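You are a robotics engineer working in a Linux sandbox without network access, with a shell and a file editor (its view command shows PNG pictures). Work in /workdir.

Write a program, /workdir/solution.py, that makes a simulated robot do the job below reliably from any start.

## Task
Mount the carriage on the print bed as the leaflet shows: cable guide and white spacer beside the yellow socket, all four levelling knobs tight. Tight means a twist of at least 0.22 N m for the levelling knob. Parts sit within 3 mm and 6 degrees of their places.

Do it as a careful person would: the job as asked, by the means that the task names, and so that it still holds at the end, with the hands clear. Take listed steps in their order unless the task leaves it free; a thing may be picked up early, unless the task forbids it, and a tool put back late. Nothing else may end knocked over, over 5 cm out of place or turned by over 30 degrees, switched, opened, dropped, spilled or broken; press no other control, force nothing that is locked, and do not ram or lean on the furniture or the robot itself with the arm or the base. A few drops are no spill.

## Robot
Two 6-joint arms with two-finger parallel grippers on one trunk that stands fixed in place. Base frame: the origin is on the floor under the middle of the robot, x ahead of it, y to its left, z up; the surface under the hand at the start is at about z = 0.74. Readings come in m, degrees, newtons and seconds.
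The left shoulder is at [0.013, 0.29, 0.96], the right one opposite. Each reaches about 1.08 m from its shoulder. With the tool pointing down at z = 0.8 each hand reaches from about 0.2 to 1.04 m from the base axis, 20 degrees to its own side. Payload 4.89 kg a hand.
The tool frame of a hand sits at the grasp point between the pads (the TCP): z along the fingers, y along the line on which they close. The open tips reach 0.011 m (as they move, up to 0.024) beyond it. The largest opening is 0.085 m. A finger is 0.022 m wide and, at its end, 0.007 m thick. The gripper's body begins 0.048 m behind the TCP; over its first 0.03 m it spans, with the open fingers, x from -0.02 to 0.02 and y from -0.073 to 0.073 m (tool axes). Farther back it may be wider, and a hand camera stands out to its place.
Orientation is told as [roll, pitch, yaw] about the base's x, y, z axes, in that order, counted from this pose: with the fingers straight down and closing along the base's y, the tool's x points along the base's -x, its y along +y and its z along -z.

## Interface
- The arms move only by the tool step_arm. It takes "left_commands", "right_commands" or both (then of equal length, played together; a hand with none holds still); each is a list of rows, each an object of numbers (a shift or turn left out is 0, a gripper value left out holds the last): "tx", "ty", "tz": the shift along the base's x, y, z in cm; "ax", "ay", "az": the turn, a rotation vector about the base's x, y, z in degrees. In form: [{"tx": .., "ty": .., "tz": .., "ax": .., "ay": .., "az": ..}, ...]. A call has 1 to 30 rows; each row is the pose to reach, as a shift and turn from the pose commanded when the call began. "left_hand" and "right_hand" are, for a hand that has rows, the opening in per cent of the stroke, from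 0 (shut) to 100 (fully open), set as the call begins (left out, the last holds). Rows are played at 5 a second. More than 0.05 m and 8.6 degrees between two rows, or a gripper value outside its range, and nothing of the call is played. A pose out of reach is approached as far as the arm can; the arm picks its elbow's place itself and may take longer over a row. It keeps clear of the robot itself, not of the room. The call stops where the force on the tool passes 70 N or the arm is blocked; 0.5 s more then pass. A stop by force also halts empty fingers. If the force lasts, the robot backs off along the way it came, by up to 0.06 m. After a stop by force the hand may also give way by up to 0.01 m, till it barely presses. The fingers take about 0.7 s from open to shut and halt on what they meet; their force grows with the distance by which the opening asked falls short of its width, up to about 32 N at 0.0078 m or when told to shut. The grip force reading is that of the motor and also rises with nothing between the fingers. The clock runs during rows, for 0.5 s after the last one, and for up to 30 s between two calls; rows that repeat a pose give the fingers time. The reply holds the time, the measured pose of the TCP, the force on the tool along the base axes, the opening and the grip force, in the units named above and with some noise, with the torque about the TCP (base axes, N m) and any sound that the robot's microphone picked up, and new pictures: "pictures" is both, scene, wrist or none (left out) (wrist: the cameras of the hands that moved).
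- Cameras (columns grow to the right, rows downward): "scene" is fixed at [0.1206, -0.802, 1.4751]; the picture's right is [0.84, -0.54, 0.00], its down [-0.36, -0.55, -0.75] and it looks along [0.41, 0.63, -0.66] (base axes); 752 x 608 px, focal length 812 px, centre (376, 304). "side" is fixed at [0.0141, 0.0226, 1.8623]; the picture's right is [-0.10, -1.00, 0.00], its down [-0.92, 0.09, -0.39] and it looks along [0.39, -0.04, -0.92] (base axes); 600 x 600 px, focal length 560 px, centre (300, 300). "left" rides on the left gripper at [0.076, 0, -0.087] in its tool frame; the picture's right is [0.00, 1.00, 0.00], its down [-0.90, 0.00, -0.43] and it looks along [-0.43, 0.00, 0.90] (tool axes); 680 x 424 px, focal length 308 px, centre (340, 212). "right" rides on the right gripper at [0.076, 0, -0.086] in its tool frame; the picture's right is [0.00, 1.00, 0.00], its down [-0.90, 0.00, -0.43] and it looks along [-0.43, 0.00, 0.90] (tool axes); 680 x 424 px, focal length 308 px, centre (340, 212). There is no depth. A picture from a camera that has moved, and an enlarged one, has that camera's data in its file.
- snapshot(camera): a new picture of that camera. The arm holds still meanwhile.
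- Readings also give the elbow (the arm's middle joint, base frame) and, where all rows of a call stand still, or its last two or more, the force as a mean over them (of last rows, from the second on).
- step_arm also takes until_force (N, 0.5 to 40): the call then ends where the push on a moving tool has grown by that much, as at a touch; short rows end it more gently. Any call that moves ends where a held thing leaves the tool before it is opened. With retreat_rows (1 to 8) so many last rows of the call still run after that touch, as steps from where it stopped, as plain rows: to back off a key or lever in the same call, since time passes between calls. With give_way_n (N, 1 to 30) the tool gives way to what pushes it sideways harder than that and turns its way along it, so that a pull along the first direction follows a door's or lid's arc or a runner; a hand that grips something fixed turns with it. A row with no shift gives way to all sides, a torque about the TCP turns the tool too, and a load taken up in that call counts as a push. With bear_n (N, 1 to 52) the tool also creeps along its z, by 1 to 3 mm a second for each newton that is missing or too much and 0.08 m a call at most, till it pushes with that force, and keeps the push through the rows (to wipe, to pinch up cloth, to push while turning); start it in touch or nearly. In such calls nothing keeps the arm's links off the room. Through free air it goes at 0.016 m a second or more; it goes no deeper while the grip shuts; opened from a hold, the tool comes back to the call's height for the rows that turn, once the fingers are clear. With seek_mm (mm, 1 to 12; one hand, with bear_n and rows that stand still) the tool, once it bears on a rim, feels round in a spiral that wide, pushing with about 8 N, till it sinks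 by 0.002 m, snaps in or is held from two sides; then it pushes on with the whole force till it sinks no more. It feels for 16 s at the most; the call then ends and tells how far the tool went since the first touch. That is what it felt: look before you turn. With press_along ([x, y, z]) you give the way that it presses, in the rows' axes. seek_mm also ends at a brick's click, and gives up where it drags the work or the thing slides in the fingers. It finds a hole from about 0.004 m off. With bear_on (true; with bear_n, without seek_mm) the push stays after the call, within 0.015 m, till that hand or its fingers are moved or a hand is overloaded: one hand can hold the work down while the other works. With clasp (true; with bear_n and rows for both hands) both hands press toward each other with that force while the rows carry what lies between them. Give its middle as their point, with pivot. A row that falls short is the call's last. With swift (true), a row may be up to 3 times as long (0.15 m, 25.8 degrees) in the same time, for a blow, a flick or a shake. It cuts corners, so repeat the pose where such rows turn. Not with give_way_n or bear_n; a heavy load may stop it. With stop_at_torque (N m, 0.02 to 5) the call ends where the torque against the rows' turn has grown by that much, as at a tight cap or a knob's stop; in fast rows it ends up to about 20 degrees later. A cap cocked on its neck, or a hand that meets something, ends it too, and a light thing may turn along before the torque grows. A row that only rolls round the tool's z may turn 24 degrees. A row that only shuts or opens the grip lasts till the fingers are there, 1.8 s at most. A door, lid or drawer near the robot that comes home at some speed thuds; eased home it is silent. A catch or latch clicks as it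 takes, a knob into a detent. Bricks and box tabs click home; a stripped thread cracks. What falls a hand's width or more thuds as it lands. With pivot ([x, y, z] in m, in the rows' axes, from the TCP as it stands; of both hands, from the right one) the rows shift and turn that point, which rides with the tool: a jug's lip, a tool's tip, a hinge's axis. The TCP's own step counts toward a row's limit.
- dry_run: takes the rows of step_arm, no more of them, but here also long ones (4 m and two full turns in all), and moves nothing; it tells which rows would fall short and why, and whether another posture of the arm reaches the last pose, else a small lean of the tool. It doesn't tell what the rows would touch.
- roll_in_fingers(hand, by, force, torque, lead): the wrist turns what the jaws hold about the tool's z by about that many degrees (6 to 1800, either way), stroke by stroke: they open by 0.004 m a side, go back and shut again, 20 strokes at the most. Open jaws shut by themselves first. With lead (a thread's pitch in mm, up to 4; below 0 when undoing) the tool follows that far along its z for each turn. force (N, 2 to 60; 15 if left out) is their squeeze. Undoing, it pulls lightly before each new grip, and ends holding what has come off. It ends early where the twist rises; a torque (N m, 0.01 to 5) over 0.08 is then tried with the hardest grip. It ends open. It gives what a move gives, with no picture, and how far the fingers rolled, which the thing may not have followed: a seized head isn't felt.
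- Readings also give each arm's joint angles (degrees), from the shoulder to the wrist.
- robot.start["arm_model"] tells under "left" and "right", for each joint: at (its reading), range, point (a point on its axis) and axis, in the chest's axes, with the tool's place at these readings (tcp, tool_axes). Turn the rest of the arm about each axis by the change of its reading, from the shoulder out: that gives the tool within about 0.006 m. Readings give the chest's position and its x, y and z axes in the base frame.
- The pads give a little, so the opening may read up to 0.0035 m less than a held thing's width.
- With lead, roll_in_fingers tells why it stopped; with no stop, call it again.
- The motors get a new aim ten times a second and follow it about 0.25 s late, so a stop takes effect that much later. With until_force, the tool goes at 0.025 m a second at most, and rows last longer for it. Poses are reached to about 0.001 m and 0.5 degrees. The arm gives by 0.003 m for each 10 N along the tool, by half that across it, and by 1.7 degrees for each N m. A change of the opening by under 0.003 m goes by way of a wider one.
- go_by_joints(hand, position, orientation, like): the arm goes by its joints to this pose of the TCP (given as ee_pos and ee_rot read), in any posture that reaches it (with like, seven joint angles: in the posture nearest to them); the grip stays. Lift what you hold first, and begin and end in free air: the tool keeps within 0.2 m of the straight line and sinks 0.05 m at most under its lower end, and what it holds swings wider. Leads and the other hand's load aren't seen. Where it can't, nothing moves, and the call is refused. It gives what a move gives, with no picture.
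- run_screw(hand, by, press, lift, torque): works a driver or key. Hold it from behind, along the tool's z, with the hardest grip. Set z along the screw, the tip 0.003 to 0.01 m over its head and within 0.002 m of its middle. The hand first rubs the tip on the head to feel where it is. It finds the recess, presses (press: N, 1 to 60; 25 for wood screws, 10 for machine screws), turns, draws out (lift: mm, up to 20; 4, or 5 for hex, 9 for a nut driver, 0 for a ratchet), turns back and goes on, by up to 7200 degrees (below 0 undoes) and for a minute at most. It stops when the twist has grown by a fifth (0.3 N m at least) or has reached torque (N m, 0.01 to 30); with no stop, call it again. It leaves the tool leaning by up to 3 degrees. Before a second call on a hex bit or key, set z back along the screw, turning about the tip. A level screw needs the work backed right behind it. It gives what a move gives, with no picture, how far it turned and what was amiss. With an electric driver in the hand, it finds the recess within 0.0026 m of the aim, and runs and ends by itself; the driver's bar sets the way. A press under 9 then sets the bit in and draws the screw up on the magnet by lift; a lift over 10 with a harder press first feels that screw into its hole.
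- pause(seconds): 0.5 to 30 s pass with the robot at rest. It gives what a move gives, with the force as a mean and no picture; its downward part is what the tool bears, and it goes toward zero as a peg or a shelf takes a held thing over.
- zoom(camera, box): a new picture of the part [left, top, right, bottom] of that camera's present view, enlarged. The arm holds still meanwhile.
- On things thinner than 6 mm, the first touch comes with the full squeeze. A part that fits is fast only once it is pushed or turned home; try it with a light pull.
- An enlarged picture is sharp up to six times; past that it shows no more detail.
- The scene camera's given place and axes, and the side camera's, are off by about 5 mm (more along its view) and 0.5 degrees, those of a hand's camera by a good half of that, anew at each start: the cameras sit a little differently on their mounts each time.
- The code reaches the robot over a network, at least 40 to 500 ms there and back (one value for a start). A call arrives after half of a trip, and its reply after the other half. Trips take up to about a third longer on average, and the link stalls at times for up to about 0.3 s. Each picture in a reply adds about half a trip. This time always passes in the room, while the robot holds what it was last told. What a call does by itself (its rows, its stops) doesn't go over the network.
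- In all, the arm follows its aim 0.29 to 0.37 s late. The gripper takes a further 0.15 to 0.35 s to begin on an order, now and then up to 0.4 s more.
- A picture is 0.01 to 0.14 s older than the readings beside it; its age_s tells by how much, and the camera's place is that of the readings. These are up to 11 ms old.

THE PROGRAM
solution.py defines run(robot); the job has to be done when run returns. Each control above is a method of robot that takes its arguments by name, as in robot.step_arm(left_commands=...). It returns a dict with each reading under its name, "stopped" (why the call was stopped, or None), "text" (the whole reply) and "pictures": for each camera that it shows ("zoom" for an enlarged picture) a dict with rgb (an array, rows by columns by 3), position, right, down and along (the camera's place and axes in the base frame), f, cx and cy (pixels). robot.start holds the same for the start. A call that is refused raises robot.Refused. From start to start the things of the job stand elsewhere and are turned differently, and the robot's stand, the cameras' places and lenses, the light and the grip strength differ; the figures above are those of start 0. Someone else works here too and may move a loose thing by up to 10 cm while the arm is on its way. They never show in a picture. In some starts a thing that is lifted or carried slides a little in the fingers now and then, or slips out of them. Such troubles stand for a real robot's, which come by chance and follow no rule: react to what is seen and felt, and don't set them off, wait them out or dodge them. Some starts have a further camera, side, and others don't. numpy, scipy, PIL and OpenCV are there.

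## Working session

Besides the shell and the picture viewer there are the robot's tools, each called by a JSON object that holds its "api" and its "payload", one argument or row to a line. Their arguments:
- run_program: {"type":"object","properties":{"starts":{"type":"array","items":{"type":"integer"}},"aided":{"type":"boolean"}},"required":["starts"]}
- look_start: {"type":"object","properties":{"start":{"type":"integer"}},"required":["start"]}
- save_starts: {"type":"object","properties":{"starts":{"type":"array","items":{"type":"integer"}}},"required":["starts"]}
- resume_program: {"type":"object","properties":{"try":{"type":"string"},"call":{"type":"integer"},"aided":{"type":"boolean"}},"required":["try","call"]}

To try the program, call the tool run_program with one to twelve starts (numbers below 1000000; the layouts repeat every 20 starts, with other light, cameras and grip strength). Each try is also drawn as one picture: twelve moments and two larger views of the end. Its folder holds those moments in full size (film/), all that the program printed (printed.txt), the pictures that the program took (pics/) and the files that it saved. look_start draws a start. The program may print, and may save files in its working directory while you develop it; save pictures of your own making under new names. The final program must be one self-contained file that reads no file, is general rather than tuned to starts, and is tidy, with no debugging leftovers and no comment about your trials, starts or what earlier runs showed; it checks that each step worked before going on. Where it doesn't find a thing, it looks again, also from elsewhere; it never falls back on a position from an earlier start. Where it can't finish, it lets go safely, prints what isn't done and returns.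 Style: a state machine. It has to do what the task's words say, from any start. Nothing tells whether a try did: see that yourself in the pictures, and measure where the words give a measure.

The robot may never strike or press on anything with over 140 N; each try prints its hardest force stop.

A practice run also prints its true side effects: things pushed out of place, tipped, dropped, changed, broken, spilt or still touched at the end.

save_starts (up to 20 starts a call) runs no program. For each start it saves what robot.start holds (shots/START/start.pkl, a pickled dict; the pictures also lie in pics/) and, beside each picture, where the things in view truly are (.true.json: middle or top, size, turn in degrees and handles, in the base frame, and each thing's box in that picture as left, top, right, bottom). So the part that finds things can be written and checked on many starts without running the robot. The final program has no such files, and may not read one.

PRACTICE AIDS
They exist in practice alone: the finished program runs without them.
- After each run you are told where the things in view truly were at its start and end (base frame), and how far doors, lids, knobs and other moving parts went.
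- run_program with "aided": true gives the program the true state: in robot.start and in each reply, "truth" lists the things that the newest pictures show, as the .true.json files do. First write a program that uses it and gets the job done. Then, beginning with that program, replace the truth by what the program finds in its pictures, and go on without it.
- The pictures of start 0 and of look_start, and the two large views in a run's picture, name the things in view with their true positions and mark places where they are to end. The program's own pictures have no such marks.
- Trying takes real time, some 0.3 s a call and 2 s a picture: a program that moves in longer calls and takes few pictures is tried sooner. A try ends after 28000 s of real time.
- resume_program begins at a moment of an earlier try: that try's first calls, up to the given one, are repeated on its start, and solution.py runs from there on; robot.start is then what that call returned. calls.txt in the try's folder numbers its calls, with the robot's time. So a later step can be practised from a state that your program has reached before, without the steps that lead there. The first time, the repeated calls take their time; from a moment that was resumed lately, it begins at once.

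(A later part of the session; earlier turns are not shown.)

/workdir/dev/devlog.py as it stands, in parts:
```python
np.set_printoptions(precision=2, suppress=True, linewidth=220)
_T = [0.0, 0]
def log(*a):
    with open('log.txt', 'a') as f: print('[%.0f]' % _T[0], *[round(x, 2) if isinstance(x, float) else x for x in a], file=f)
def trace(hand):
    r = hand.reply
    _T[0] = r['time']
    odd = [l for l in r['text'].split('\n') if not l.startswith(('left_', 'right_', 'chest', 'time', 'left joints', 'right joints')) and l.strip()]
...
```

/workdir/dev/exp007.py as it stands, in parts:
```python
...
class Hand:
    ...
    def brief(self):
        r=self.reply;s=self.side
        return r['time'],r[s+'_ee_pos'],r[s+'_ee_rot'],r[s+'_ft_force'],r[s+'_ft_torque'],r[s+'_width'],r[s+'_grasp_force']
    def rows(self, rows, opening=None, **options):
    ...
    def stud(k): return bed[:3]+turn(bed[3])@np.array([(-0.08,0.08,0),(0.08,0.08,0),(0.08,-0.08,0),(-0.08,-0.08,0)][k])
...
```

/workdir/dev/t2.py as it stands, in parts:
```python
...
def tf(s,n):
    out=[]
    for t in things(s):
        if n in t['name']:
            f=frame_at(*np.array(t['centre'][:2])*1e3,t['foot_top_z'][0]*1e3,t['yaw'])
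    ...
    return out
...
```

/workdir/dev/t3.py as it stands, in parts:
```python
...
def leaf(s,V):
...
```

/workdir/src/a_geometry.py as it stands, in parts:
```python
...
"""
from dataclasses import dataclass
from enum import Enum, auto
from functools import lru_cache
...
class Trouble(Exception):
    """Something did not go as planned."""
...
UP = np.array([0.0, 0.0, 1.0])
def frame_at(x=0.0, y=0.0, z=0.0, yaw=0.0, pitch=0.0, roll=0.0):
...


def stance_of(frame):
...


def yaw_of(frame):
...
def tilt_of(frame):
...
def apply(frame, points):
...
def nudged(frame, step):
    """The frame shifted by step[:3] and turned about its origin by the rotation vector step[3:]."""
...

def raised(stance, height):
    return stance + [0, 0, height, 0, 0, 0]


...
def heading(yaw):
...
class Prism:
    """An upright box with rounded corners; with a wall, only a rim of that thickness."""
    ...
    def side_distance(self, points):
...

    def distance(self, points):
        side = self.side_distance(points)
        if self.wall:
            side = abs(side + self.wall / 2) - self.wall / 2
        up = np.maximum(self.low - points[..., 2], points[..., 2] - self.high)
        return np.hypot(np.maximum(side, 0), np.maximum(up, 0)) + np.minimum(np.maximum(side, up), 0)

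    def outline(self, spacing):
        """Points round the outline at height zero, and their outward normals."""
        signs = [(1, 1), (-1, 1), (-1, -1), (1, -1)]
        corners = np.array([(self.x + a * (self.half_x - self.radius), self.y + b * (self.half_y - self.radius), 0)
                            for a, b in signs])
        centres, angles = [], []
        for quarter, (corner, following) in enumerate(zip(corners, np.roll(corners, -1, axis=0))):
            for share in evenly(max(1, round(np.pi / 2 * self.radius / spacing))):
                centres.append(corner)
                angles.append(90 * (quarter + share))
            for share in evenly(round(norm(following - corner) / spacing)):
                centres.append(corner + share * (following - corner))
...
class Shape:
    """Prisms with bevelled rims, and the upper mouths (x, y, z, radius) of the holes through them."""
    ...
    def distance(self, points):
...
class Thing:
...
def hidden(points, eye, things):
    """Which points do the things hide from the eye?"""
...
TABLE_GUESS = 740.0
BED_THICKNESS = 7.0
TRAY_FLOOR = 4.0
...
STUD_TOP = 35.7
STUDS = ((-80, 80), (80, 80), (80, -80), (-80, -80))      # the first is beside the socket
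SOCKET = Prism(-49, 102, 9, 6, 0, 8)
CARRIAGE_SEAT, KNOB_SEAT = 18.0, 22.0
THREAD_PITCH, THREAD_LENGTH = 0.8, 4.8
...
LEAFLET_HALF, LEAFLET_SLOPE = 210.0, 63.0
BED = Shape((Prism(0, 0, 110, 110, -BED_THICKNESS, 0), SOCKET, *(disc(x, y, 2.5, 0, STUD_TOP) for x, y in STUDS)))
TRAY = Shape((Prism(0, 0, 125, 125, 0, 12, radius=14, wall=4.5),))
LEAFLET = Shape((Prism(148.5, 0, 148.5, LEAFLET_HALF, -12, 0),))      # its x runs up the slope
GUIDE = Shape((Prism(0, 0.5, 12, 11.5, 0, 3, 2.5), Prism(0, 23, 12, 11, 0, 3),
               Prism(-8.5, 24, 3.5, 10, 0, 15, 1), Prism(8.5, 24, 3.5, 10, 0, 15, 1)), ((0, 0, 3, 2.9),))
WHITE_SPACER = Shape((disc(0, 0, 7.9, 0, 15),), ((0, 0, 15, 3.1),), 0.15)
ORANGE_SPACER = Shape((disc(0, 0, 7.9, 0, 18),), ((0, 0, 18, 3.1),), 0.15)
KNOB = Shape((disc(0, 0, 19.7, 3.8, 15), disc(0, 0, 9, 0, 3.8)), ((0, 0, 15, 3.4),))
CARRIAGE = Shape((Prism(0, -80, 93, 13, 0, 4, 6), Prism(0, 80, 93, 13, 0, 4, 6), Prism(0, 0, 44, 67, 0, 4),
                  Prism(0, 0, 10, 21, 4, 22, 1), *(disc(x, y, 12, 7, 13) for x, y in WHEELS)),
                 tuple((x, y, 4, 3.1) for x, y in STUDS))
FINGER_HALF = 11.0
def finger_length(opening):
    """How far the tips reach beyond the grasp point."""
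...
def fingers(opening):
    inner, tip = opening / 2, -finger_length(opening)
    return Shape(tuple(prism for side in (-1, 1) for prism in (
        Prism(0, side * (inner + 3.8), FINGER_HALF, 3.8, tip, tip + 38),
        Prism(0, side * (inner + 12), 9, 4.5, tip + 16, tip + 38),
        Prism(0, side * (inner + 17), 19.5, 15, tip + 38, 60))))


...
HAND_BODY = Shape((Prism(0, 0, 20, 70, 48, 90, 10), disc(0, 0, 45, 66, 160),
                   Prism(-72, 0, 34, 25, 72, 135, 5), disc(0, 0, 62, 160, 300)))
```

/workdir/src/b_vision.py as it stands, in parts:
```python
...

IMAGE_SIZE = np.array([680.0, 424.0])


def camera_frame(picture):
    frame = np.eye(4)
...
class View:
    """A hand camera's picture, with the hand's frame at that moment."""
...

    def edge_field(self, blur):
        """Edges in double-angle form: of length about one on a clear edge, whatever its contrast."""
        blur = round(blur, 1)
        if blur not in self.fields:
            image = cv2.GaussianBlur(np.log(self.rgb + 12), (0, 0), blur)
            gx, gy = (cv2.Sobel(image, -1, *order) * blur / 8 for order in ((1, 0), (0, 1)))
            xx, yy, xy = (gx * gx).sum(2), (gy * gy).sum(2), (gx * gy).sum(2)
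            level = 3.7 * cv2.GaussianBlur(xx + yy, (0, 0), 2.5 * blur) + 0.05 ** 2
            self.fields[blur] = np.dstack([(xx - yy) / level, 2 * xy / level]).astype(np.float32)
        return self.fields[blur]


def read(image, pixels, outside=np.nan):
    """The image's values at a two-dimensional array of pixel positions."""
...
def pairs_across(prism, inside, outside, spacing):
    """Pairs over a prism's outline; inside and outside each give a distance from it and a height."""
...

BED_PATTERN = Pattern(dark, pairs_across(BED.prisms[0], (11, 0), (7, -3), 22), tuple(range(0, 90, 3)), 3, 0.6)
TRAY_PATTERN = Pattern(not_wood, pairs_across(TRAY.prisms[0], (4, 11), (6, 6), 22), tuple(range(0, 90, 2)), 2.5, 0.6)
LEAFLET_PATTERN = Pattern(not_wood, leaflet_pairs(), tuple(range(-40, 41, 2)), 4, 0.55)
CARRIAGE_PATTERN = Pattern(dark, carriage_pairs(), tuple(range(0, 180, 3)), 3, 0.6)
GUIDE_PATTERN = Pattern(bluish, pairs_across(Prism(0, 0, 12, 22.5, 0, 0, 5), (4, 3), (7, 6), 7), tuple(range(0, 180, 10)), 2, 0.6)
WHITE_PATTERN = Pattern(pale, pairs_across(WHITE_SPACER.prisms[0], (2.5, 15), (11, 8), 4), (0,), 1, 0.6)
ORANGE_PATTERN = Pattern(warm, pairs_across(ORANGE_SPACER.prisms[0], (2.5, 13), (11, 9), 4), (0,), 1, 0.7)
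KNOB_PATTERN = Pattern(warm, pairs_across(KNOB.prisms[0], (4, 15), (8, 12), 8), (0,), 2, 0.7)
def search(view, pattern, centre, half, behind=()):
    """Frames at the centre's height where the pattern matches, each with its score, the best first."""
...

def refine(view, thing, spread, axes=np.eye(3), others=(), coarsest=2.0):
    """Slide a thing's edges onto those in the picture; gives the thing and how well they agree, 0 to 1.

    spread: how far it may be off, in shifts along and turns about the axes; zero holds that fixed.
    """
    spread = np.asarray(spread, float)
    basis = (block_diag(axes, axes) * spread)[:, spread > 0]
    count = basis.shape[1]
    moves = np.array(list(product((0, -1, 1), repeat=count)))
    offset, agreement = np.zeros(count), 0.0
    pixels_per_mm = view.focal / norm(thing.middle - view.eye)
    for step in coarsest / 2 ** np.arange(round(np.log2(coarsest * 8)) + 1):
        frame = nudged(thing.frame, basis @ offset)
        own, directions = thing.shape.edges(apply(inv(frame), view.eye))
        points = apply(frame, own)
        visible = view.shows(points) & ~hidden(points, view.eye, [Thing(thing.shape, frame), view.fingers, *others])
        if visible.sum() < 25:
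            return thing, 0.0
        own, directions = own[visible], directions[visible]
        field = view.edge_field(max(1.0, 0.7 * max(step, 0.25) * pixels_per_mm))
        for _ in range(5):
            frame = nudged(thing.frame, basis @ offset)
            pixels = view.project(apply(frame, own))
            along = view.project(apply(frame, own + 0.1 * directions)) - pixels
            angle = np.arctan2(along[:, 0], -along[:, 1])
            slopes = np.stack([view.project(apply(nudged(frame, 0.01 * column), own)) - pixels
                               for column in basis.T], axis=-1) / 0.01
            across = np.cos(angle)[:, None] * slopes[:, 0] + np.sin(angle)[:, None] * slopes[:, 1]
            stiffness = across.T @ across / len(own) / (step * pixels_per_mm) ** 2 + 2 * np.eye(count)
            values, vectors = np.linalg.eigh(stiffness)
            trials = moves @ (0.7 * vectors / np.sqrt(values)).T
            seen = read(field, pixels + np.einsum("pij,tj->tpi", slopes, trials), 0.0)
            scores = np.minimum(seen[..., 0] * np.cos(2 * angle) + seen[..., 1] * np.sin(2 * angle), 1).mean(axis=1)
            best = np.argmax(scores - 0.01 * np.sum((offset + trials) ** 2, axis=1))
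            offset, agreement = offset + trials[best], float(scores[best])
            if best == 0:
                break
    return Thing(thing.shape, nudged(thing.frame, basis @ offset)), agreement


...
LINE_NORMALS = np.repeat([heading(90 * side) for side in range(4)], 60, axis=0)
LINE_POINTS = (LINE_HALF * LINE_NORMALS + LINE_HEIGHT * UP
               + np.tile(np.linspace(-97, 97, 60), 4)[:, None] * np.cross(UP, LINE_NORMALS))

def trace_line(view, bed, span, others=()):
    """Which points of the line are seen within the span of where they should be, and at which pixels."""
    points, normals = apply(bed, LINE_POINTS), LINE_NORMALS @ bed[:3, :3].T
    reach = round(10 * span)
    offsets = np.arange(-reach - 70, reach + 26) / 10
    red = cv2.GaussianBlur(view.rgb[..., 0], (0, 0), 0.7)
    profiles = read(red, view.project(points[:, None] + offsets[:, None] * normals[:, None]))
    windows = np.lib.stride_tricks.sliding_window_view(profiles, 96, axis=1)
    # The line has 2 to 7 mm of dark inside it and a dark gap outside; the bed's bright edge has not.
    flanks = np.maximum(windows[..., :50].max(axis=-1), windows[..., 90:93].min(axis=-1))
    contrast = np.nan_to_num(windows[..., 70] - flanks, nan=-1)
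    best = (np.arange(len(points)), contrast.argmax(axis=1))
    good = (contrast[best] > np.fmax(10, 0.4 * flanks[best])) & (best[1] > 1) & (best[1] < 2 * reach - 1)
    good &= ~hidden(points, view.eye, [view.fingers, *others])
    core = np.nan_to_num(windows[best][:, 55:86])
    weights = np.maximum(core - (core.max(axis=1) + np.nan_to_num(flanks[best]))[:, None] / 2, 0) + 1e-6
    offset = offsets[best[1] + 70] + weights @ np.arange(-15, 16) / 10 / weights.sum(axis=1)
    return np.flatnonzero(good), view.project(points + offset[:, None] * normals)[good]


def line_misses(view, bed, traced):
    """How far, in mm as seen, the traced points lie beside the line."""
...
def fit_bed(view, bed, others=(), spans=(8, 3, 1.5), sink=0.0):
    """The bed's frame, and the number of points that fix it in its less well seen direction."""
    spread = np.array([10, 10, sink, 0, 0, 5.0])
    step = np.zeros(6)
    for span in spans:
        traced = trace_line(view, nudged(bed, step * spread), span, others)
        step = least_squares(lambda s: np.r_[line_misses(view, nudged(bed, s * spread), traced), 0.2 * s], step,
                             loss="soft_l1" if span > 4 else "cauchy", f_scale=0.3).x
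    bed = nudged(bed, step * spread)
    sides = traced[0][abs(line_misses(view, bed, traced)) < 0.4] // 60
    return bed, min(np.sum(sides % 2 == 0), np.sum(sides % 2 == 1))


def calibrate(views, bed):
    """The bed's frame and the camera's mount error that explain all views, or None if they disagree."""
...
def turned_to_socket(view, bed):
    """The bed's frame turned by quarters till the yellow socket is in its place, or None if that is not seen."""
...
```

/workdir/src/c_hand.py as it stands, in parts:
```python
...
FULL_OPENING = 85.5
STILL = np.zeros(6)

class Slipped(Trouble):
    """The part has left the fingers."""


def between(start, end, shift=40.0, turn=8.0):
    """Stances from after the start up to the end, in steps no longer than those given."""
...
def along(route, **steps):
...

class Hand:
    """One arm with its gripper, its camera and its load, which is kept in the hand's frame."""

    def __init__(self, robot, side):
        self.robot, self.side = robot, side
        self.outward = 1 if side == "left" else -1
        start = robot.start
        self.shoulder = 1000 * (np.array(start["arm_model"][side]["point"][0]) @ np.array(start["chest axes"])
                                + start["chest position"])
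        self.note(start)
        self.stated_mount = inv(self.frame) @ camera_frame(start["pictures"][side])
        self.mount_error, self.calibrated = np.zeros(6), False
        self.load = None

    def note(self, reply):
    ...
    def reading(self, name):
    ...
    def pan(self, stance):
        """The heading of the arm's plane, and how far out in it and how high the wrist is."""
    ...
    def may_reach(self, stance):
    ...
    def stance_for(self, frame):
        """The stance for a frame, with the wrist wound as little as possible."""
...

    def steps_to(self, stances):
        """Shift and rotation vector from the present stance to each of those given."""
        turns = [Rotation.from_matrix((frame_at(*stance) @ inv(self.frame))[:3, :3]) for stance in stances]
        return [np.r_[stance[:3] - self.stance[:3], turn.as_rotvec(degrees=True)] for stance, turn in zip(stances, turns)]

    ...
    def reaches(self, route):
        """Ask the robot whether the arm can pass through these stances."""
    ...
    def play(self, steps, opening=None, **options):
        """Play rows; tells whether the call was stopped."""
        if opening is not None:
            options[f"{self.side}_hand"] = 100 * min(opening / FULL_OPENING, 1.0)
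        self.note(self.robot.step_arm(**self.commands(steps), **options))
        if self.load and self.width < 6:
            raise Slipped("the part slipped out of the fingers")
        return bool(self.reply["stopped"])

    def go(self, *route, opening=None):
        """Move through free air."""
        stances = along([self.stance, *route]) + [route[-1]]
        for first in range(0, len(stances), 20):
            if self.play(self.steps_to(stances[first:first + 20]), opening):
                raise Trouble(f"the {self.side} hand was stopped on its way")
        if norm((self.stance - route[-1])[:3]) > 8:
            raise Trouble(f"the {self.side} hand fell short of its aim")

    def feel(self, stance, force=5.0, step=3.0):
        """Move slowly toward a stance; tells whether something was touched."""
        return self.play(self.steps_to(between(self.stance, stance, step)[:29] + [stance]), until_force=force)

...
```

View /tmp/m.png

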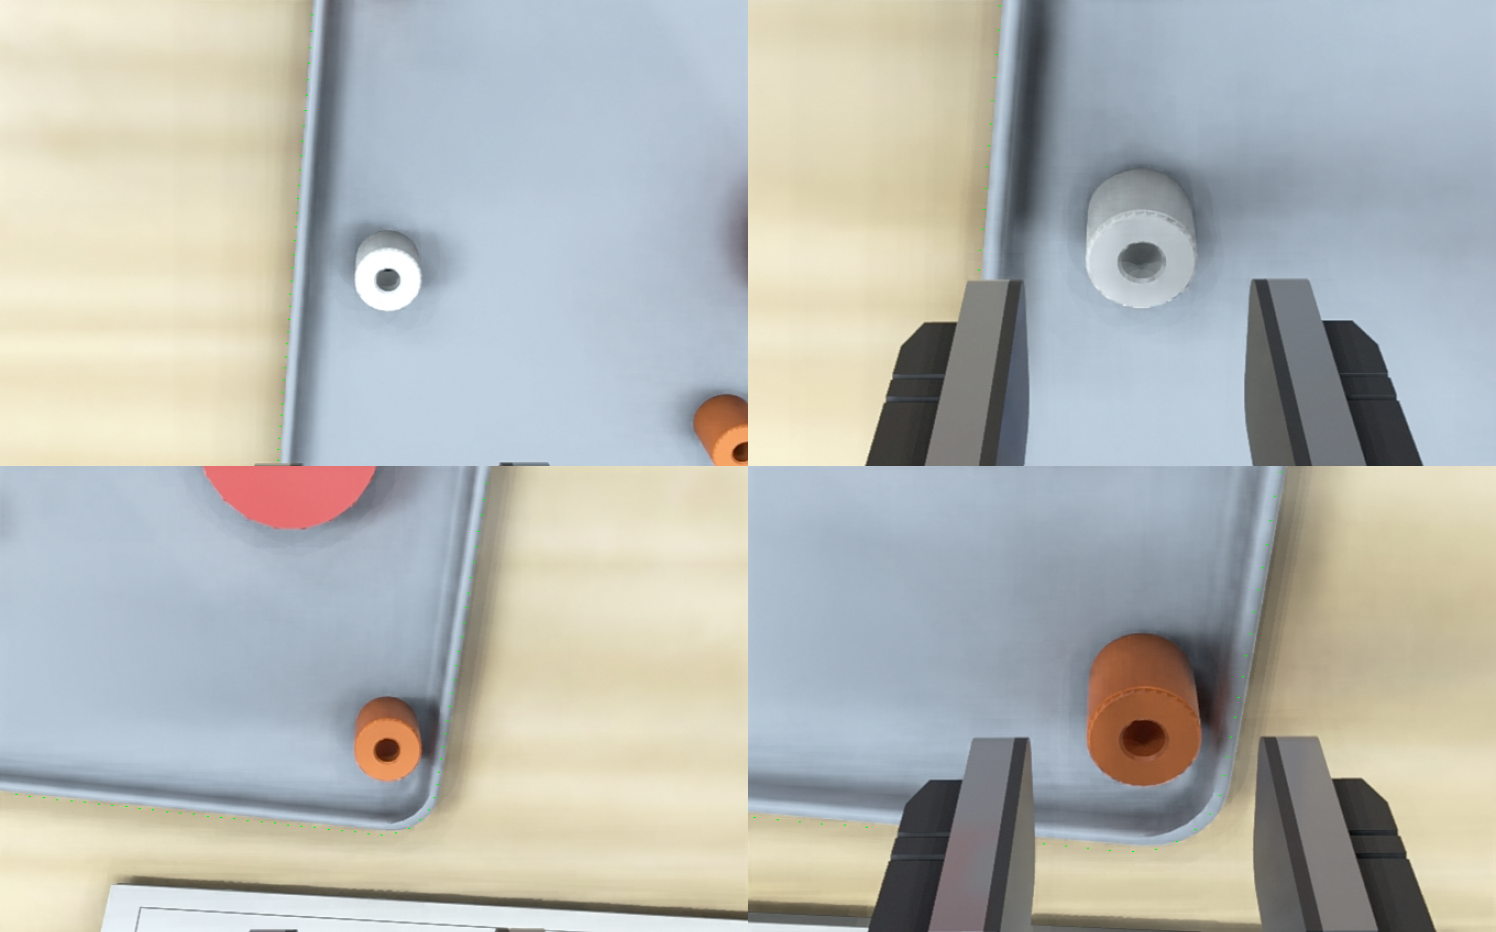

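```bash
cd /workdir; python - <<'E'
s=open('src/a_geometry.py').read()
s=s.replace("from dataclasses import dataclass\n","import heapq\nfrom dataclasses import dataclass, replace\n")
s=s.replace('''    def distance(self, points):
        return self.shape.distance(apply(inv(self.frame), points))
''','''    def distance(self, points):
        return self.shape.distance(apply(inv(self.frame), points))

    def at(self, frame):
        return replace(self, frame=frame)


class Obstacles:
    def __init__(self, things):
        self.things = things
        self.skin = np.vstack([thing.skin for thing in things])

    def gap(self, *movers):
        """The least distance from any of the movers to any obstacle."""
        skin = np.vstack([mover.skin for mover in movers])
        return min(*(mover.distance(self.skin).min() for mover in movers),
                   *(thing.distance(skin).min() for thing in self.things))
''')
s=s.replace('''TRAY = Shape((Prism(0, 0, 125, 125, 0, 12, radius=14, wall=4.5),))
LEAFLET = Shape((Prism(148.5, 0, 148.5, LEAFLET_HALF, -12, 0),))      # its x runs up the slope
''','''TABLE = Shape((Prism(700, 0, 600, 900, -100, 0),))
TRAY = Shape((Prism(0, 0, 125, 125, 0, 12, radius=14, wall=4.5), Prism(0, 0, 122, 122, 0, TRAY_FLOOR, 11)), bevel=0.8)
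# With a margin all round; its x runs up the slope.
LEAFLET = Shape((Prism(152, 0, 155, LEAFLET_HALF + 9, -6, 9), Prism(200, 0, 100, LEAFLET_HALF + 9, -150, 0)))
''')
s=s.replace("Prism(0, side * (inner + 3.8), FINGER_HALF, 3.8, tip, tip + 38)","Prism(0, side * (inner + 3.5), FINGER_HALF, 3.5, tip, tip + 38)")
s=s.replace('''def raised(stance, height):
    return stance + [0, 0, height, 0, 0, 0]
''','''def shifted(stance, shift):
    return stance + np.r_[shift, 0, 0, 0]


def raised(stance, height):
    return shifted(stance, height * UP)
''')
open('src/a_geometry.py','w').write(s)
s=open('src/b_vision.py').read()
s=s.replace("[Thing(thing.shape, frame), view.fingers, *others]","[thing.at(frame), view.fingers, *others]").replace("return Thing(thing.shape, nudged(thing.frame, basis @ offset)), agreement","return thing.at(nudged(thing.frame, basis @ offset)), agreement")
s=s.replace("IMAGE_SIZE = np.array([680.0, 424.0])\n\n\n","")
s=s.replace("pairs_across(BED.prisms[0], (11, 0), (7, -3), 22), tuple(range(0, 90, 3)), 3, 0.6)","pairs_across(BED.prisms[0], (11, 0), (7, -3), 22), tuple(range(0, 90, 3)), 3, 0.8)")
s=s.replace("tuple(range(0, 90, 2)), 2.5, 0.6)","tuple(range(0, 90, 2)), 2.5, 0.7)").replace("tuple(range(-40, 41, 2)), 4, 0.55)","tuple(range(-40, 41, 2)), 4, 0.75)")
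s=s.replace("tuple(range(0, 180, 10)), 2, 0.6)","tuple(range(0, 180, 10)), 2, 0.65)").replace("(11, 8), 4), (0,), 1, 0.6)","(11, 8), 4), (0,), 1, 0.72)")
s=s.replace('''    """The bed's frame, and the number of points that fix it in its less well seen direction."""''','''    """The bed's frame, and how firmly the picture fixes it."""''')
s=s.replace('''    sides = traced[0][abs(line_misses(view, bed, traced)) < 0.4] // 60
    return bed, min(np.sum(sides % 2 == 0), np.sum(sides % 2 == 1))
''','''    return bed, firmness(traced[0][abs(line_misses(view, bed, traced)) < 0.4])
''')
s=s.replace('''def trace_line(''','''def firmness(index):
    """How many of these points of the line fix the bed in its less well fixed direction."""
    return int(np.count_nonzero(LINE_NORMALS[index, :2].round(), axis=0).min())


def trace_line(''')
open('src/b_vision.py','w').write(s)

s=open('src/c_hand.py').read()
s=s.replace('''class Slipped(Trouble):
    """The part has left the fingers."""


''','')
s=s.replace('''            raise Slipped("the part slipped out of the fingers")''','''            self.load = None
            raise Trouble("the part slipped out of the fingers")''')
s=s.replace('''        self.stated_mount = inv(self.frame) @ camera_frame(start["pictures"][side])
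''','''        self.lens = start["pictures"][side]
        self.picture_size = np.array(np.shape(self.lens["rgb"])[1::-1])
        self.stated_mount = inv(self.frame) @ camera_frame(self.lens)
''')
s=s.replace('''    def steps_to(self''','''    def within_reach(self, stance):
        """The stance, moved toward or away from the shoulder as far as is needed."""
        outward = np.r_[(stance[:3] - self.shoulder)[:2], 0]
        stances = [shifted(stance, outward * share) for share in sorted(np.linspace(-0.4, 0.4, 41), key=abs)]
        return next(filter(self.may_reach, stances), stance)

    @property
    def carried(self):
        return self.load.at(self.frame @ self.load.frame)

    def solids(self, stance):
        """The hand as it is now, with its load, at another stance."""
        frame = frame_at(*stance)
        return bare_hand(frame, self.width) + ([self.load.at(frame @ self.load.frame)] if self.load else [])

    def steps_to(self''')
s=s.replace('''class Hand:''','''def bare_hand(frame, opening):
    return [Thing(fingers(round(opening)), frame), Thing(HAND_BODY, frame)]


class Hand:''')
s=s.replace("stances = along([self.stance, *route]) + [route[-1]]","stances = along([self.stance, *route]) + [route[-1]] * 2")
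a=s.index("    def feel("); 
s=s[:a]+'''    def settle(self, stance, tolerance, points=(-25 * UP,)):
        """Correct the stance till these points of the hand's frame stand within the tolerance, seen from above."""
        for _ in range(7):
            self.go(stance)
            miss = norm((apply(self.frame, points) - apply(frame_at(*stance), points))[:, :2], axis=1).max()
            if miss < tolerance:
                break
        log('settle', _ + 1, miss)  #D

    def feel(self, stance, force=4.0):
        """Move slowly toward a stance, and stop at a touch."""
        step = max(3.0, norm((stance - self.stance)[:3]) / 28)
        self.play(self.steps_to(between(self.stance, stance, step) + [stance]), until_force=force)

    def seek(self):
        """Press the load down and feel round for the stud."""
        self.play([STILL] * 3, bear_n=8, seek_mm=3, press_along=[0, 0, -1])

    def twist(self, angle, opening, step=24.0, lead=0.0, **options):
        """Set the fingers, give them time, and turn about the upright; tells whether that was stopped."""
        end = np.array([0, 0, lead * angle / 360, 0, 0, angle])
        return self.play([STILL] * 5 + between(STILL, end, turn=step), opening, **options)

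    def grip(self, opening):
        self.play([STILL], opening)

    def release(self, opening):
        self.load = None
        self.grip(opening)

    def pixels(self, stance, points):
        seen = apply(inv(frame_at(*stance) @ self.stated_mount), points)
        return seen[:, :2] / np.maximum(seen[:, 2:], 1.0) * self.lens["f"] + (self.lens["cx"], self.lens["cy"])

    def would_see(self, stance, points, things):
        pixels = self.pixels(stance, points)
        eye = (frame_at(*stance) @ self.stated_mount)[:3, 3]
        return np.all((pixels > 15) & (pixels < self.picture_size - 15), axis=1) & ~hidden(points, eye, things)

    def look(self, points=None):
        """A picture; with points, one enlarged to hold just those."""
        if points is None:
            picture = self.robot.snapshot(camera=self.side)["pictures"][self.side]
        else:
            pixels = self.pixels(self.stance, points)
            low = np.clip(pixels.min(axis=0) - 25, 0, self.picture_size - 40)
            high = np.clip(pixels.max(axis=0) + 25, low + 40, self.picture_size)
            picture = self.robot.zoom(camera=self.side, box=[int(edge) for edge in (*low, *high)])["pictures"]["zoom"]
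        view = View(picture, self.stated_mount, self.mount_error, self.width)
        keep(view, self)  #D
        return view
'''
open('src/c_hand.py','w').write(s)
E
cat > src/d_scene.py <<'E'


# ---------------------------------------------------------------- the parts and the leaflet's steps

@dataclass(frozen=True)
class Grip:
    """A way to hold a part: the hand's yaws and pitches to it, and where the middle of the tips goes."""
    width: float
    yaws: tuple
    heights: tuple
    y: float = 0.0
    pitches: tuple = (0, 10, -10, 20, -20, 30)
    price: float = 0.0


@dataclass(frozen=True, eq=False)
class Kind:
    name: str
    shape: Shape
    pattern: Pattern
    poses: tuple      # how it may lie where its pattern is found
    turns: tuple      # turns about its own z that leave it as it was
    grips: tuple

    @property
    def is_round(self):
        return len(self.turns) > 2


@dataclass(eq=False)
class Part(Thing):
    kind: Kind


@dataclass(frozen=True)
class Step:
    kind: Kind
    seat: tuple       # in the bed's frame

    def __str__(self):
        return f"the {self.kind.name} at {self.seat[:2]} mm on the bed"


def spacer_kind(name, shape, pattern):
    lying = [frame_at(z=8, yaw=yaw, pitch=90) @ frame_at(z=-shape.height / 2) for yaw in range(0, 360, 30)]
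    return Kind(name, shape, pattern, (np.eye(4), *lying), ALL_ROUND, (Grip(16, ALL_ROUND, (4, 6.5, 9)),))


ALL_ROUND = tuple(range(0, 360, 15))
LYING_GRIP = Grip(16, (0, 180), (7.5, 8.5), pitches=(-30, -35, -25))
THE_GUIDE = Kind("cable guide", GUIDE, GUIDE_PATTERN, tuple(frame_at(yaw=yaw) @ frame_at(y=-11.5) for yaw in (0, 180)),
                 (0,), (Grip(24, (90, -90), (4.5, 7, 9.5), y=24), Grip(20, (0, 180), (7, 9.5), y=24, price=3)))
THE_WHITE = spacer_kind("white spacer", WHITE_SPACER, WHITE_PATTERN)
THE_ORANGE = spacer_kind("orange spacer", ORANGE_SPACER, ORANGE_PATTERN)
THE_CARRIAGE = Kind("carriage", CARRIAGE, CARRIAGE_PATTERN, (np.eye(4),), (0, 180), (Grip(20, (90, -90), (8, 11)),))
THE_KNOB = Kind("levelling knob", KNOB, KNOB_PATTERN, (np.eye(4),), ALL_ROUND, (Grip(39.5, ALL_ROUND, (4, 6.5, 9)),))
KINDS = (THE_CARRIAGE, THE_KNOB, THE_GUIDE, THE_ORANGE, THE_WHITE)      # each masks those after it

STEPS = (Step(THE_GUIDE, (*STUDS[0], 0)),
         Step(THE_WHITE, (*STUDS[0], GUIDE.prisms[0].high)),
         *(Step(THE_ORANGE, (*STUDS[i], 0)) for i in (1, 3, 2)),
         Step(THE_CARRIAGE, (0, 0, CARRIAGE_SEAT)),
         *(Step(THE_KNOB, (*STUDS[i], KNOB_SEAT)) for i in (0, 2, 1, 3)))


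def apart(first, second):
    return norm((first.middle - second.middle)[:2])


# ---------------------------------------------------------------- what is known of the table

class Scene:
    def __init__(self):
        self.bed = self.leaflet = None
        self.trays, self.loose, self.done = [], [], []

    @property
    def level(self):
        return self.bed.place[2] - BED_THICKNESS if self.bed else TABLE_GUESS

    def seated(self, step):
        return Part(step.kind.shape, self.bed.frame @ frame_at(*step.seat), step.kind)

    @property
    def landmarks(self):
        """The leaflet, the socket and what is mounted: things that hide others or look like them."""
        socket = Thing(Shape((SOCKET,)), self.bed.frame)
        return [thing for thing in (self.leaflet, socket, *map(self.seated, self.done)) if thing]

    def obstacles(self, but=None):
        things = (Thing(TABLE, frame_at(z=self.level)), self.bed, self.leaflet, *self.trays, *self.loose,
                  *(self.seated(step) for step in self.done if step is not but))
        return Obstacles([thing for thing in things if thing and thing is not but])

    def resting(self, view, frame):
        """A frame found in the view, moved along the line of sight onto whatever bears it."""
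        floors = [(self.seated(step), prism) for step in self.done if step.kind is THE_CARRIAGE
                  for prism in CARRIAGE.prisms[:3]]
        floors += [(self.bed, BED.prisms[0]), *((tray, TRAY.prisms[1]) for tray in self.trays)]
        sight = (frame[:3, 3] - view.eye) / (frame[2, 3] - view.eye[2])
        for thing, prism in floors:
            place = view.eye + sight * (thing.place[2] + prism.high - view.eye[2])
            if prism.side_distance(apply(inv(thing.frame), place)) < 0:
                return frame_at(*place, yaw_of(frame))
        return frame_at(*(view.eye + sight * (self.level - view.eye[2])), yaw_of(frame))

    def identify(self, view, kind, frame):
        """The part in that one of its poses which fits the picture best, or None if none fits."""
        fits = []
        for pose in kind.poses:
            turn = 0 if kind.is_round and tilt_of(pose) < 45 else 12
            part = Part(kind.shape, self.resting(view, frame) @ pose, kind)
            fits.append(refine(view, part, (5, 5, 0, 0, 0, turn), coarsest=4))
            if not turn and fits[-1][1] > 0.33:
                break
        part, agreement = max(fits, key=lambda fit: fit[1])
        log('   seen', kind.name, part.middle, stance_of(part.frame)[3:5], np.array([a for _, a in fits]))  #D
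        return part if agreement > 0.12 else None

    def note_trays(self, views, centre, half):
        found = [match for view in views for match in search(view, TRAY_PATTERN, np.r_[centre, self.level], half)]
        fresh = []
        for frame, _ in sorted(found, key=lambda match: -match[1]):
            tray = Thing(TRAY, frame)
            if all(apart(tray, other) > 200 for other in (self.bed, *fresh)):
                fresh.append(tray)
        self.trays = fresh + [tray for tray in self.trays if all(apart(tray, other) > 200 for other in fresh)]
        log('trays', [stance_of(t.frame)[:4] for t in self.trays])  #D

    def note_parts(self, view, centre, half):
        """Bring the trays' edges and the loose parts round a place up to date; gives the parts seen."""
        self.trays = [refine(view, tray, (3, 3, 0, 0, 0, 1), others=self.loose, tint=not_wood)[0] for tray in self.trays]
        log('   trays', [stance_of(t.frame)[:4] for t in self.trays])  #D
        wanted = {step.kind for step in STEPS if step not in self.done}
        seen = []
        for kind in (kind for kind in KINDS if kind in wanted):
            behind = [thing for thing in self.landmarks + seen if thing.shape is not CARRIAGE or kind is THE_WHITE]
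            matches = search(view, kind.pattern, np.r_[centre, self.level + 2], half, behind)
            seen += filter(None, (self.identify(view, kind, frame) for frame, _ in matches))
        self.loose = seen + [part for part in self.loose if all(apart(part, other) > 14 for other in seen)]
        return seen

    def note_bed(self, view, others=()):
        frame, seen = fit_bed(view, self.bed.frame, [*self.landmarks, *others])
        log('bed', seen, (stance_of(frame) - stance_of(self.bed.frame))[:4])  #D
        if seen < 10:
            raise Trouble("the bed is not where it was")
        self.bed = self.bed.at(frame)


# ---------------------------------------------------------------- planning

GRASP_ROOM = 8.0      # how much wider than the part the fingers come down
OVER_STUDS = 14.0     # how far over the studs' tops things are carried
KNOB_OPENING = 50.0


@dataclass(frozen=True, eq=False)
class Plan:
    """Where the hand takes or leaves a part, with the fingers' opening there."""
    stance: np.ndarray
    opening: float
    drop: float = 0.0      # how far the part sinks by itself once it is let go


def cheapest(offers, surcharge):
    """The plans of (price, plan) offers, by price plus surcharge; a surcharge of None rules a plan out."""
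    heap = [(price, False, index) for index, (price, _) in enumerate(offers)]
    heapq.heapify(heap)
    while heap:
        price, complete, index = heapq.heappop(heap)
        if complete:
            yield offers[index][1]
        elif (extra := surcharge(offers[index][1])) is not None:
            heapq.heappush(heap, (price + extra, True, index))


def held_as(part, stance):
    """The part in the frame of a hand that has gripped it from this stance; a spacer has either end up."""
    frame = inv(frame_at(*stance)) @ part.frame
    return part.at(frame if frame[2, 2] > 0 else frame @ frame_at(z=part.shape.height, pitch=180))


def grasps(scene, hand, part, failed):
    """Ways to take a part that keep clear of everything else, the best first."""
    base, grips = part.frame, part.kind.grips
    if tilt_of(part.frame) > 45:
        base, grips = frame_at(*(part.middle - 8 * UP), yaw_of(part.frame @ frame_at(pitch=-90))), (LYING_GRIP,)
    offers = []
    for grip in grips:
        for yaw, pitch, height, offset in product(grip.yaws, grip.pitches, grip.heights, (0, -3, 3, -6, 6)):
            tips = base @ frame_at(y=grip.y) @ frame_at(yaw=yaw) @ frame_at(offset, 0, height, pitch=pitch)
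            stance = hand.stance_for(tips @ frame_at(z=finger_length(grip.width)))
            price = (grip.price + abs(pitch - grip.pitches[0]) / 10 + (height - grip.heights[0]) / 3 + abs(offset) / 6
                     + abs(stance[3]) / 200 + 3 * sum(abs(stance[3] - other[3]) < 25 for other in failed))
            offers.append((price, Plan(stance, grip.width + GRASP_ROOM)))
    others, itself = scene.obstacles(but=part), Obstacles([part])

    def surcharge(plan):
        if not hand.may_reach(plan.stance):
            return None
        frame = frame_at(*plan.stance)
        opened, shut = bare_hand(frame, plan.opening), bare_hand(frame, plan.opening - GRASP_ROOM)
        gap = min(others.gap(*opened, shut[0]), itself.gap(*opened))
        return max(0.0, 3.5 - gap) if gap > 1.2 else None

    return cheapest(offers, surcharge)


def line_in_sight(scene, hand, stance, load):
    """How firmly a picture from this stance would fix the bed."""
    frame = frame_at(*stance)
    things = [*scene.landmarks, bare_hand(frame, 30)[0], load.at(frame @ load.frame)]
    return firmness(hand.would_see(stance, apply(scene.bed.frame, LINE_POINTS), things))


def rest_height(step):
    """How high over the bed a part comes to rest when it is slid onto its stud."""
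    return step.seat[2] + (THREAD_LENGTH if step.kind is THE_KNOB else 0)


def over_stud(step, plan, gap):
    return raised(plan.stance, STUD_TOP + gap - rest_height(step) - plan.drop)


def mounts(scene, hand, load, width, step):
    """Ways to put a load onto its stud, the best first."""
    offers = []
    for turn, (drop, room) in product(step.kind.turns, ((0, 7), (0, 4), (2, 7), (4, 7), (6, 7))):
        rest = scene.bed.frame @ frame_at(*step.seat[:2], rest_height(step) + drop, turn)
        stance = hand.stance_for(rest @ inv(load.frame))
        offers.append((abs(stance[3] - hand.stance[3]) / 100 + 0.8 * drop + (7 - room) / 3, Plan(stance, width + room, drop)))
    obstacles = scene.obstacles()

    def surcharge(plan):
        over = over_stud(step, plan, OVER_STUDS)
        if not (hand.may_reach(plan.stance) and hand.may_reach(over)):
            return None
        gap = obstacles.gap(*bare_hand(frame_at(*plan.stance), plan.opening))
        return max(0.0, 3 - gap) + max(0, 25 - line_in_sight(scene, hand, over, load)) / 10 if gap > 0 else None

    return cheapest(offers, surcharge)


def bed_viewpoint(scene, hand, over):
    """A stance near the one over the stud from which the bed is well seen past the load."""
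    obstacles = scene.obstacles()
    stances = [shifted(over, back * (0.3 * UP - heading(over[3]))) for back in (0, 30, 60, 90)]
    free = [stance for stance in stances[1:] if hand.may_reach(stance) and obstacles.gap(*hand.solids(stance)) > 6]
    return max([over, *free], key=lambda stance: min(line_in_sight(scene, hand, stance, hand.load), 25))


def sweeps(scene, hand, step):
    """Runs of stances, in the order of turning, through which the hand can screw a knob down; the longest first."""
    knob = scene.seated(step)
    middle = np.r_[knob.place + (THE_KNOB.grips[0].heights[0] + finger_length(40)) * UP, 0, 0, 0]
    stances = [middle + [0, 0, 0, hand.pan(middle)[0] - 24 * turn, 0, 0] for turn in range(-6, 7)]
    obstacles = scene.obstacles(but=step)
    free = [hand.may_reach(stance) and obstacles.gap(*bare_hand(frame_at(*stance), KNOB_OPENING)) > 2 for stance in stances]
    for count in range(len(stances), 3, -1):
        for first in range(len(stances) - count + 1):
            if all(free[first:first + count]):
                yield stances[first:first + count]


def lifted(scene, hand, stance):
    """The stance, raised till the hand and its load pass over everything but the leaflet."""
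    lowest = min(thing.skin[:, 2].min() for thing in hand.solids(stance))
    return raised(stance, max(0.0, scene.level + BED_THICKNESS + STUD_TOP + OVER_STUDS - lowest))


def route_to(scene, hand, goal):
    """Stances that lead up, across and down to the goal, clear of everything."""
    start, end = lifted(scene, hand, hand.stance), lifted(scene, hand, goal)
    obstacles = scene.obstacles()
    margin = min(7.0, *(obstacles.gap(*hand.solids(stance)) - 1 for stance in (start, end)))
    for back, up in ((0, 0), (0, 30), (80, 30), (-80, 30), (160, 60), (0, 150), (100, 150), (0, 300), (150, 300)):
        detour = [hand.within_reach(shifted(stance, [-back, 0, up])) for stance in (start, end) if up]
        route = [start, *detour, end]
        if all(hand.may_reach(stance) for stance in along([*detour[:1], *route[len(detour) - 1 if detour else 0:]])) and all(
                obstacles.gap(*hand.solids(stance)) > margin for stance in along(route, shift=15, turn=8)) and hand.reaches([*route, goal]):
            log('route', (back, up), goal) if up else None  #D
            return [*route, goal]
    return None
E
cat > src/e_job.py <<'E'


# ---------------------------------------------------------------- the job

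# Viewpoints are (x, y, height over the table, yaw, pitch). All but the first lie round the bed's
# middle, and their y and yaw are those for the right hand.
OVERVIEWS = tuple((500, y, 390, 0, pitch) for y in (-100, 150, -350) for pitch in (20, -12))
LEAFLET_VIEWS = ((40, -30, 360, 0, -12), (0, -180, 380, 0, -15), (0, 120, 380, 0, -15))
BED_VIEWS = ((30, 0, 260, 0, 8), (40, -50, 260, 45, 8))
CALIBRATION_VIEWS = ((70, -100, 210, 0, 22), (90, 30, 190, 80, 10), (-70, -60, 100, 90, 0), (-60, 80, 210, 0, -18),
                     (60, 70, 100, 0, 0), (80, -30, 190, -80, 10), (40, -80, 100, -90, 0))
SURVEYS = (((30, -330, 320, 0, 25), (30, -330, 320, 0, 0)),
           ((30, -80, 320, 0, 25), (30, -80, 320, 0, 0)),
           ((-40, -400, 320, 60, 20), (150, -250, 320, -50, 15)),
           ((30, 220, 320, 0, 25), (30, 220, 320, 0, 0)))

SNUG_TORQUE, TIGHT_TORQUE = 0.1, 0.35
TROUBLES_PER_STEP, INSERT_TRIES = 6, 4


class State(Enum):
    RISE = auto()
    FIND_BED = auto()
    CHOOSE = auto()
    SURVEY = auto()
    APPROACH = auto()
    GRASP = auto()
    CARRY = auto()
    REGRIP = auto()
    INSERT = auto()
    CHECK = auto()
    TIGHTEN = auto()
    INSPECT = auto()
    RECOVER = auto()
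    WITHDRAW = auto()
    END = auto()


class Job:
    """The state machine; each state has a method of its name, which gives the next state."""

    def __init__(self, robot):
        self.robot = robot
        self.left, self.right = Hand(robot, "left"), Hand(robot, "right")
        self.hand = self.right
        self.scene = Scene()
        self.tight = []
        self.part = self.origin = None
        self.troubles, self.misses, self.failed_grasps = 0, 0, []

    def run(self):
        state = State.RISE
        while state is not State.END:
            log('STATE', state.name, self.step)  #D
            try:
                state = getattr(self, state.name.lower())()
            except (Trouble, self.robot.Refused) as trouble:
                print(f"Trouble in {state.name}: {trouble}")
                log(f"Trouble in {state.name}: {trouble}")  #D
                self.troubles += 1
                if state is State.WITHDRAW:
                    break
                state = State.RECOVER if self.troubles <= TROUBLES_PER_STEP else State.WITHDRAW
        self.report()

    def report(self):
        undone = [f"{step} is not mounted" for step in STEPS if step not in self.scene.done]
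        undone += [f"{step} is not tight" for step in self.scene.done if self.needs_tightening(step)]
        print("Not done: " + "; ".join(undone) if undone else "The carriage is mounted and all four knobs are tight.")

    def needs_tightening(self, step):
        return step.kind is THE_KNOB and step not in self.tight

    @property
    def step(self):
        """The first step that is not finished."""
        return next((step for step in STEPS if step not in self.scene.done or self.needs_tightening(step)), None)

    def step_finished(self):
        self.troubles, self.failed_grasps = 0, []
        return State.CHOOSE

    # ------------------------------------------------------------ moving about

    def travel(self, goal, opening=None):
        route = route_to(self.scene, self.hand, goal)
        if route is None:
            raise Trouble(f"the {self.hand.side} hand finds no clear way")
        self.hand.go(*route, opening=opening)

    def park(self):
        hand = self.hand
        self.travel(np.r_[hand.shoulder[:2] + [330, 100 * hand.outward], self.scene.level + 410, 0, 0, 0])

    def use(self, hand):
        if hand is not self.hand:
            self.park()
            self.hand = hand

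    def hand_for(self, place):
        return self.left if place[1] > self.scene.bed.place[1] + 150 else self.right

    def views_from(self, viewpoints, centre, points=None):
        """Pictures from those of the viewpoints that the hand can get to."""
        hand, mirror = self.hand, -self.hand.outward
        for x, y, height, yaw, pitch in viewpoints:
            stance = np.array([centre[0] + x, centre[1] + mirror * y, self.scene.level + height, mirror * yaw, pitch, 0])
            if route := route_to(self.scene, hand, hand.within_reach(stance)):
                hand.go(*route, opening=FULL_OPENING)
                yield hand.look(points)

    def calibrate_camera(self):
        """Learn how the camera sits on the hand from views of the bed."""
        hand, scene = self.hand, self.scene
        if hand.calibrated:
            return
        views = list(self.views_from(CALIBRATION_VIEWS, scene.bed.place, apply(scene.bed.frame, LINE_POINTS)))
        result = calibrate(views, scene.bed.frame) if len(views) >= 5 else None
        if result is None:
            raise Trouble("the views of the bed disagree")
        frame, hand.mount_error = result
        scene.bed, hand.calibrated = scene.bed.at(frame), True

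    def measure_load(self):
        """See how the part sits in the fingers, where it may have slid."""
        hand = self.hand
        part, axes = hand.carried, frame_at(yaw=hand.stance[3])[:3, :3]
        view = hand.look(part.skin)
        turn = 0 if part.kind.is_round else 1
        steady, steady_fit = refine(view, part, (1.5, 1, 0.4, 0, 0.5, turn), axes)
        slid, slid_fit = refine(view, part, (4, 1, 4, 0, 8, turn), axes, coarsest=4)
        log('load', stance_of(hand.load.frame), '->', stance_of(inv(view.hand) @ steady.frame), steady_fit, stance_of(inv(view.hand) @ slid.frame), slid_fit)  #D
        if max(steady_fit, slid_fit) < 0.15:
            raise Trouble(f"the {part.kind.name} is not seen in the fingers")
        hand.load = part.at(inv(view.hand) @ (slid if slid_fit > steady_fit + 0.05 else steady).frame)

    def set_down(self, places):
        """Put the load down at the first of these frames that the hand can get to."""
        hand, scene = self.hand, self.scene
        obstacles, opening = scene.obstacles(), hand.width + GRASP_ROOM
        for frame in places:
            stance = hand.stance_for(frame @ inv(hand.load.frame))
            if obstacles.gap(*bare_hand(frame_at(*stance), opening)) > 0 and (route := route_to(scene, hand, raised(stance, 20))):
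                hand.go(*route)
                hand.feel(raised(stance, -4))
                scene.loose.append(hand.carried)
                hand.release(opening)
                return
        raise Trouble("there is no place to put the part down")

    # ------------------------------------------------------------ the states

    def rise(self):
        for hand in (self.left, self.right):
            hand.go(raised(hand.stance, max(0.0, TABLE_GUESS + 400 - hand.stance[2])))
        self.hand = self.left
        return State.FIND_BED

    def find_bed(self):
        scene = self.scene
        self.use(self.right)
        for view in self.views_from(OVERVIEWS, (0, 0)):
            if found := search(view, BED_PATTERN, np.array([600, 0, scene.level + BED_THICKNESS]), 500):
                scene.bed = Thing(BED, found[0][0])
                break
        else:
            raise Trouble("the bed is nowhere to be seen")
        for view in self.views_from(LEAFLET_VIEWS, scene.bed.place):
            if found := search(view, LEAFLET_PATTERN, scene.bed.place + [260, 0, -BED_THICKNESS], 200):
                scene.leaflet = Thing(LEAFLET, found[0][0] @ frame_at(pitch=-LEAFLET_SLOPE))
                log('leaflet', stance_of(scene.leaflet.frame), found[0][1])  #D
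                break
        for view in self.views_from(BED_VIEWS, scene.bed.place):
            frame, seen = fit_bed(view, scene.bed.frame, spans=(15, 6, 3, 1.5), sink=0 if self.hand.calibrated else 10)
            log('bed found', stance_of(frame), seen)  #D
            if seen >= 15 and (frame := turned_to_socket(view, frame)) is not None:
                scene.bed = scene.bed.at(frame)
                self.calibrate_camera()
                return State.CHOOSE
        raise Trouble("the bed's socket is not seen")

    def choose(self):
        step = self.step
        if step is None:
            return State.INSPECT
        if step in self.scene.done:
            return State.TIGHTEN
        seat = self.scene.seated(step)
        parts = [part for part in self.scene.loose if part.kind is step.kind]
        self.part = min(parts, key=lambda part: apart(part, seat) + 1000 * (tilt_of(part.frame) > 45), default=None)
        return State.APPROACH if self.part else State.SURVEY

    def survey(self):
        scene, kind = self.scene, self.step.kind
        self.use(self.left if kind is THE_CARRIAGE else self.right)
        self.calibrate_camera()
        for viewpoints in SURVEYS:
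            views = list(self.views_from(viewpoints, scene.bed.place))
            centre = self.hand.stance[:2]
            scene.note_trays(views, centre, 250)
            for view in views:
                scene.note_parts(view, centre, 330)
            if any(part.kind is kind for part in scene.loose):
                return State.CHOOSE
        raise Trouble(f"no {kind.name} is to be seen")

    def approach(self):
        """Look at the part from close by, as it may have been moved."""
        scene, part = self.scene, self.part
        self.use(self.hand_for(part.place))
        self.calibrate_camera()
        plan = self.best_grasp()
        self.travel(self.hand.within_reach(shifted(plan.stance, 90 * frame_at(*plan.stance)[:3, 2])), plan.opening)
        seen = scene.note_parts(self.hand.look(), part.middle[:2], 130)
        self.part = next((other for other in seen if other.kind is part.kind and apart(other, part) < 14), None)
        if self.part is None:
            raise Trouble(f"the {part.kind.name} is not where it was")
        return State.GRASP

    def best_grasp(self):
        """The best grasp within reach, if possible one with which the part can be mounted."""
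        hand, scene, spare = self.hand, self.scene, None
        for _, plan in zip(range(40), grasps(scene, hand, self.part, self.failed_grasps)):
            load = held_as(self.part, plan.stance)
            mountable = any(mounts(scene, hand, load, plan.opening - GRASP_ROOM, self.step))
            if (mountable or not spare) and route_to(scene, hand, plan.stance):
                if mountable:
                    return plan
                spare = plan
        if not spare:
            raise Trouble(f"there is no room to grip the {self.part.kind.name}")
        return spare

    def grasp(self):
        hand, part = self.hand, self.part
        plan = self.best_grasp()
        log('grasp', plan.stance, plan.opening)  #D
        above = raised(plan.stance, 22)
        self.travel(above, plan.opening)
        hand.settle(above, 0.9)
        self.failed_grasps.append(plan.stance)
        hand.feel(plan.stance)
        if hand.stance[2] - plan.stance[2] > 3.5:
            raise Trouble(f"the fingers met something beside the {part.kind.name}")
        hand.grip(0)
        log('shut', hand.width, hand.stance - plan.stance, hand.reading('grasp_force'))  #D
        if not -3.5 < hand.width - (plan.opening - GRASP_ROOM) < 1.5:
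            hand.grip(plan.opening)
            raise Trouble(f"the fingers did not close on the {part.kind.name} as they should")
        self.failed_grasps.pop()
        load = held_as(part, plan.stance)
        miss = apply(inv(hand.frame), plan.stance[:3])
        hand.load = load.at(frame_at(miss[0], 0, miss[2]) @ load.frame)
        self.origin, self.misses = hand.carried.frame, 0
        self.scene.loose.remove(part)
        return State.CARRY

    def best_mount(self):
        hand, step = self.hand, self.step
        plans = mounts(self.scene, hand, hand.load, hand.width, step)
        return next((plan for _, plan in zip(range(12), plans) if route_to(self.scene, hand, plan.stance)), None)

    def carry(self):
        """Bring the part near its stud, and measure both the bed and the part."""
        hand, scene = self.hand, self.scene
        plan = self.best_mount()
        if plan is None:
            return State.REGRIP
        self.travel(bed_viewpoint(scene, hand, over_stud(self.step, plan, OVER_STUDS)))
        scene.note_bed(hand.look(), [hand.carried])
        self.measure_load()
        return State.INSERT

    def regrip(self):
        """Put the part down where it is free all round, to take it anew."""
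        places = [self.origin]
        if self.step.kind in (THE_GUIDE, THE_WHITE, THE_ORANGE):
            places = [self.scene.bed.frame @ frame_at(yaw=yaw) for yaw in range(0, 360, 45)] + places
        self.set_down(places)
        self.troubles += 1
        return State.CHOOSE if self.troubles <= TROUBLES_PER_STEP else State.WITHDRAW

    def insert(self):
        hand, step = self.hand, self.step
        plan = self.best_mount()
        if plan is None:
            return State.REGRIP
        entry = over_stud(step, plan, 3)
        self.travel(entry)
        hand.settle(entry, 0.6, apply(hand.load.frame, [(x, y, 0) for x, y, *_ in step.kind.shape.holes]))
        bottom = raised(plan.stance, 0 if plan.drop else -2)
        hand.feel(bottom)
        log('insert', plan.stance, plan.opening, plan.drop, 'left', hand.stance[2] - plan.stance[2], 'of', entry[2] - plan.stance[2], 'off', apply(inv(self.scene.seated(step).frame), hand.carried.place), hand.reading('ft_force'))  #D
        if self.misses >= 2 and hand.stance[2] > entry[2] - 7:
            hand.seek()
            log('seek', hand.stance - plan.stance)  #D
        if entry[2] - 7 > hand.stance[2] > plan.stance[2] + 2.5:
            hand.feel(raised(hand.stance, bottom[2] - hand.stance[2]), force=10)
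            log('push', hand.stance - plan.stance)  #D
        if hand.stance[2] < plan.stance[2] + 2.5:
            hand.release(plan.opening)
            return State.CHECK
        self.misses += 1
        if self.misses >= INSERT_TRIES:
            raise Trouble(f"the {step.kind.name} does not go onto its stud")
        return State.CARRY

    def in_place(self, step, height, view):
        """Does the picture show the part on its stud at this height?"""
        scene = self.scene
        expected = scene.seated(Step(step.kind, (*step.seat[:2], height)))
        others = [thing for thing in scene.landmarks if apart(thing, expected) > 1 or thing.shape is not expected.shape]
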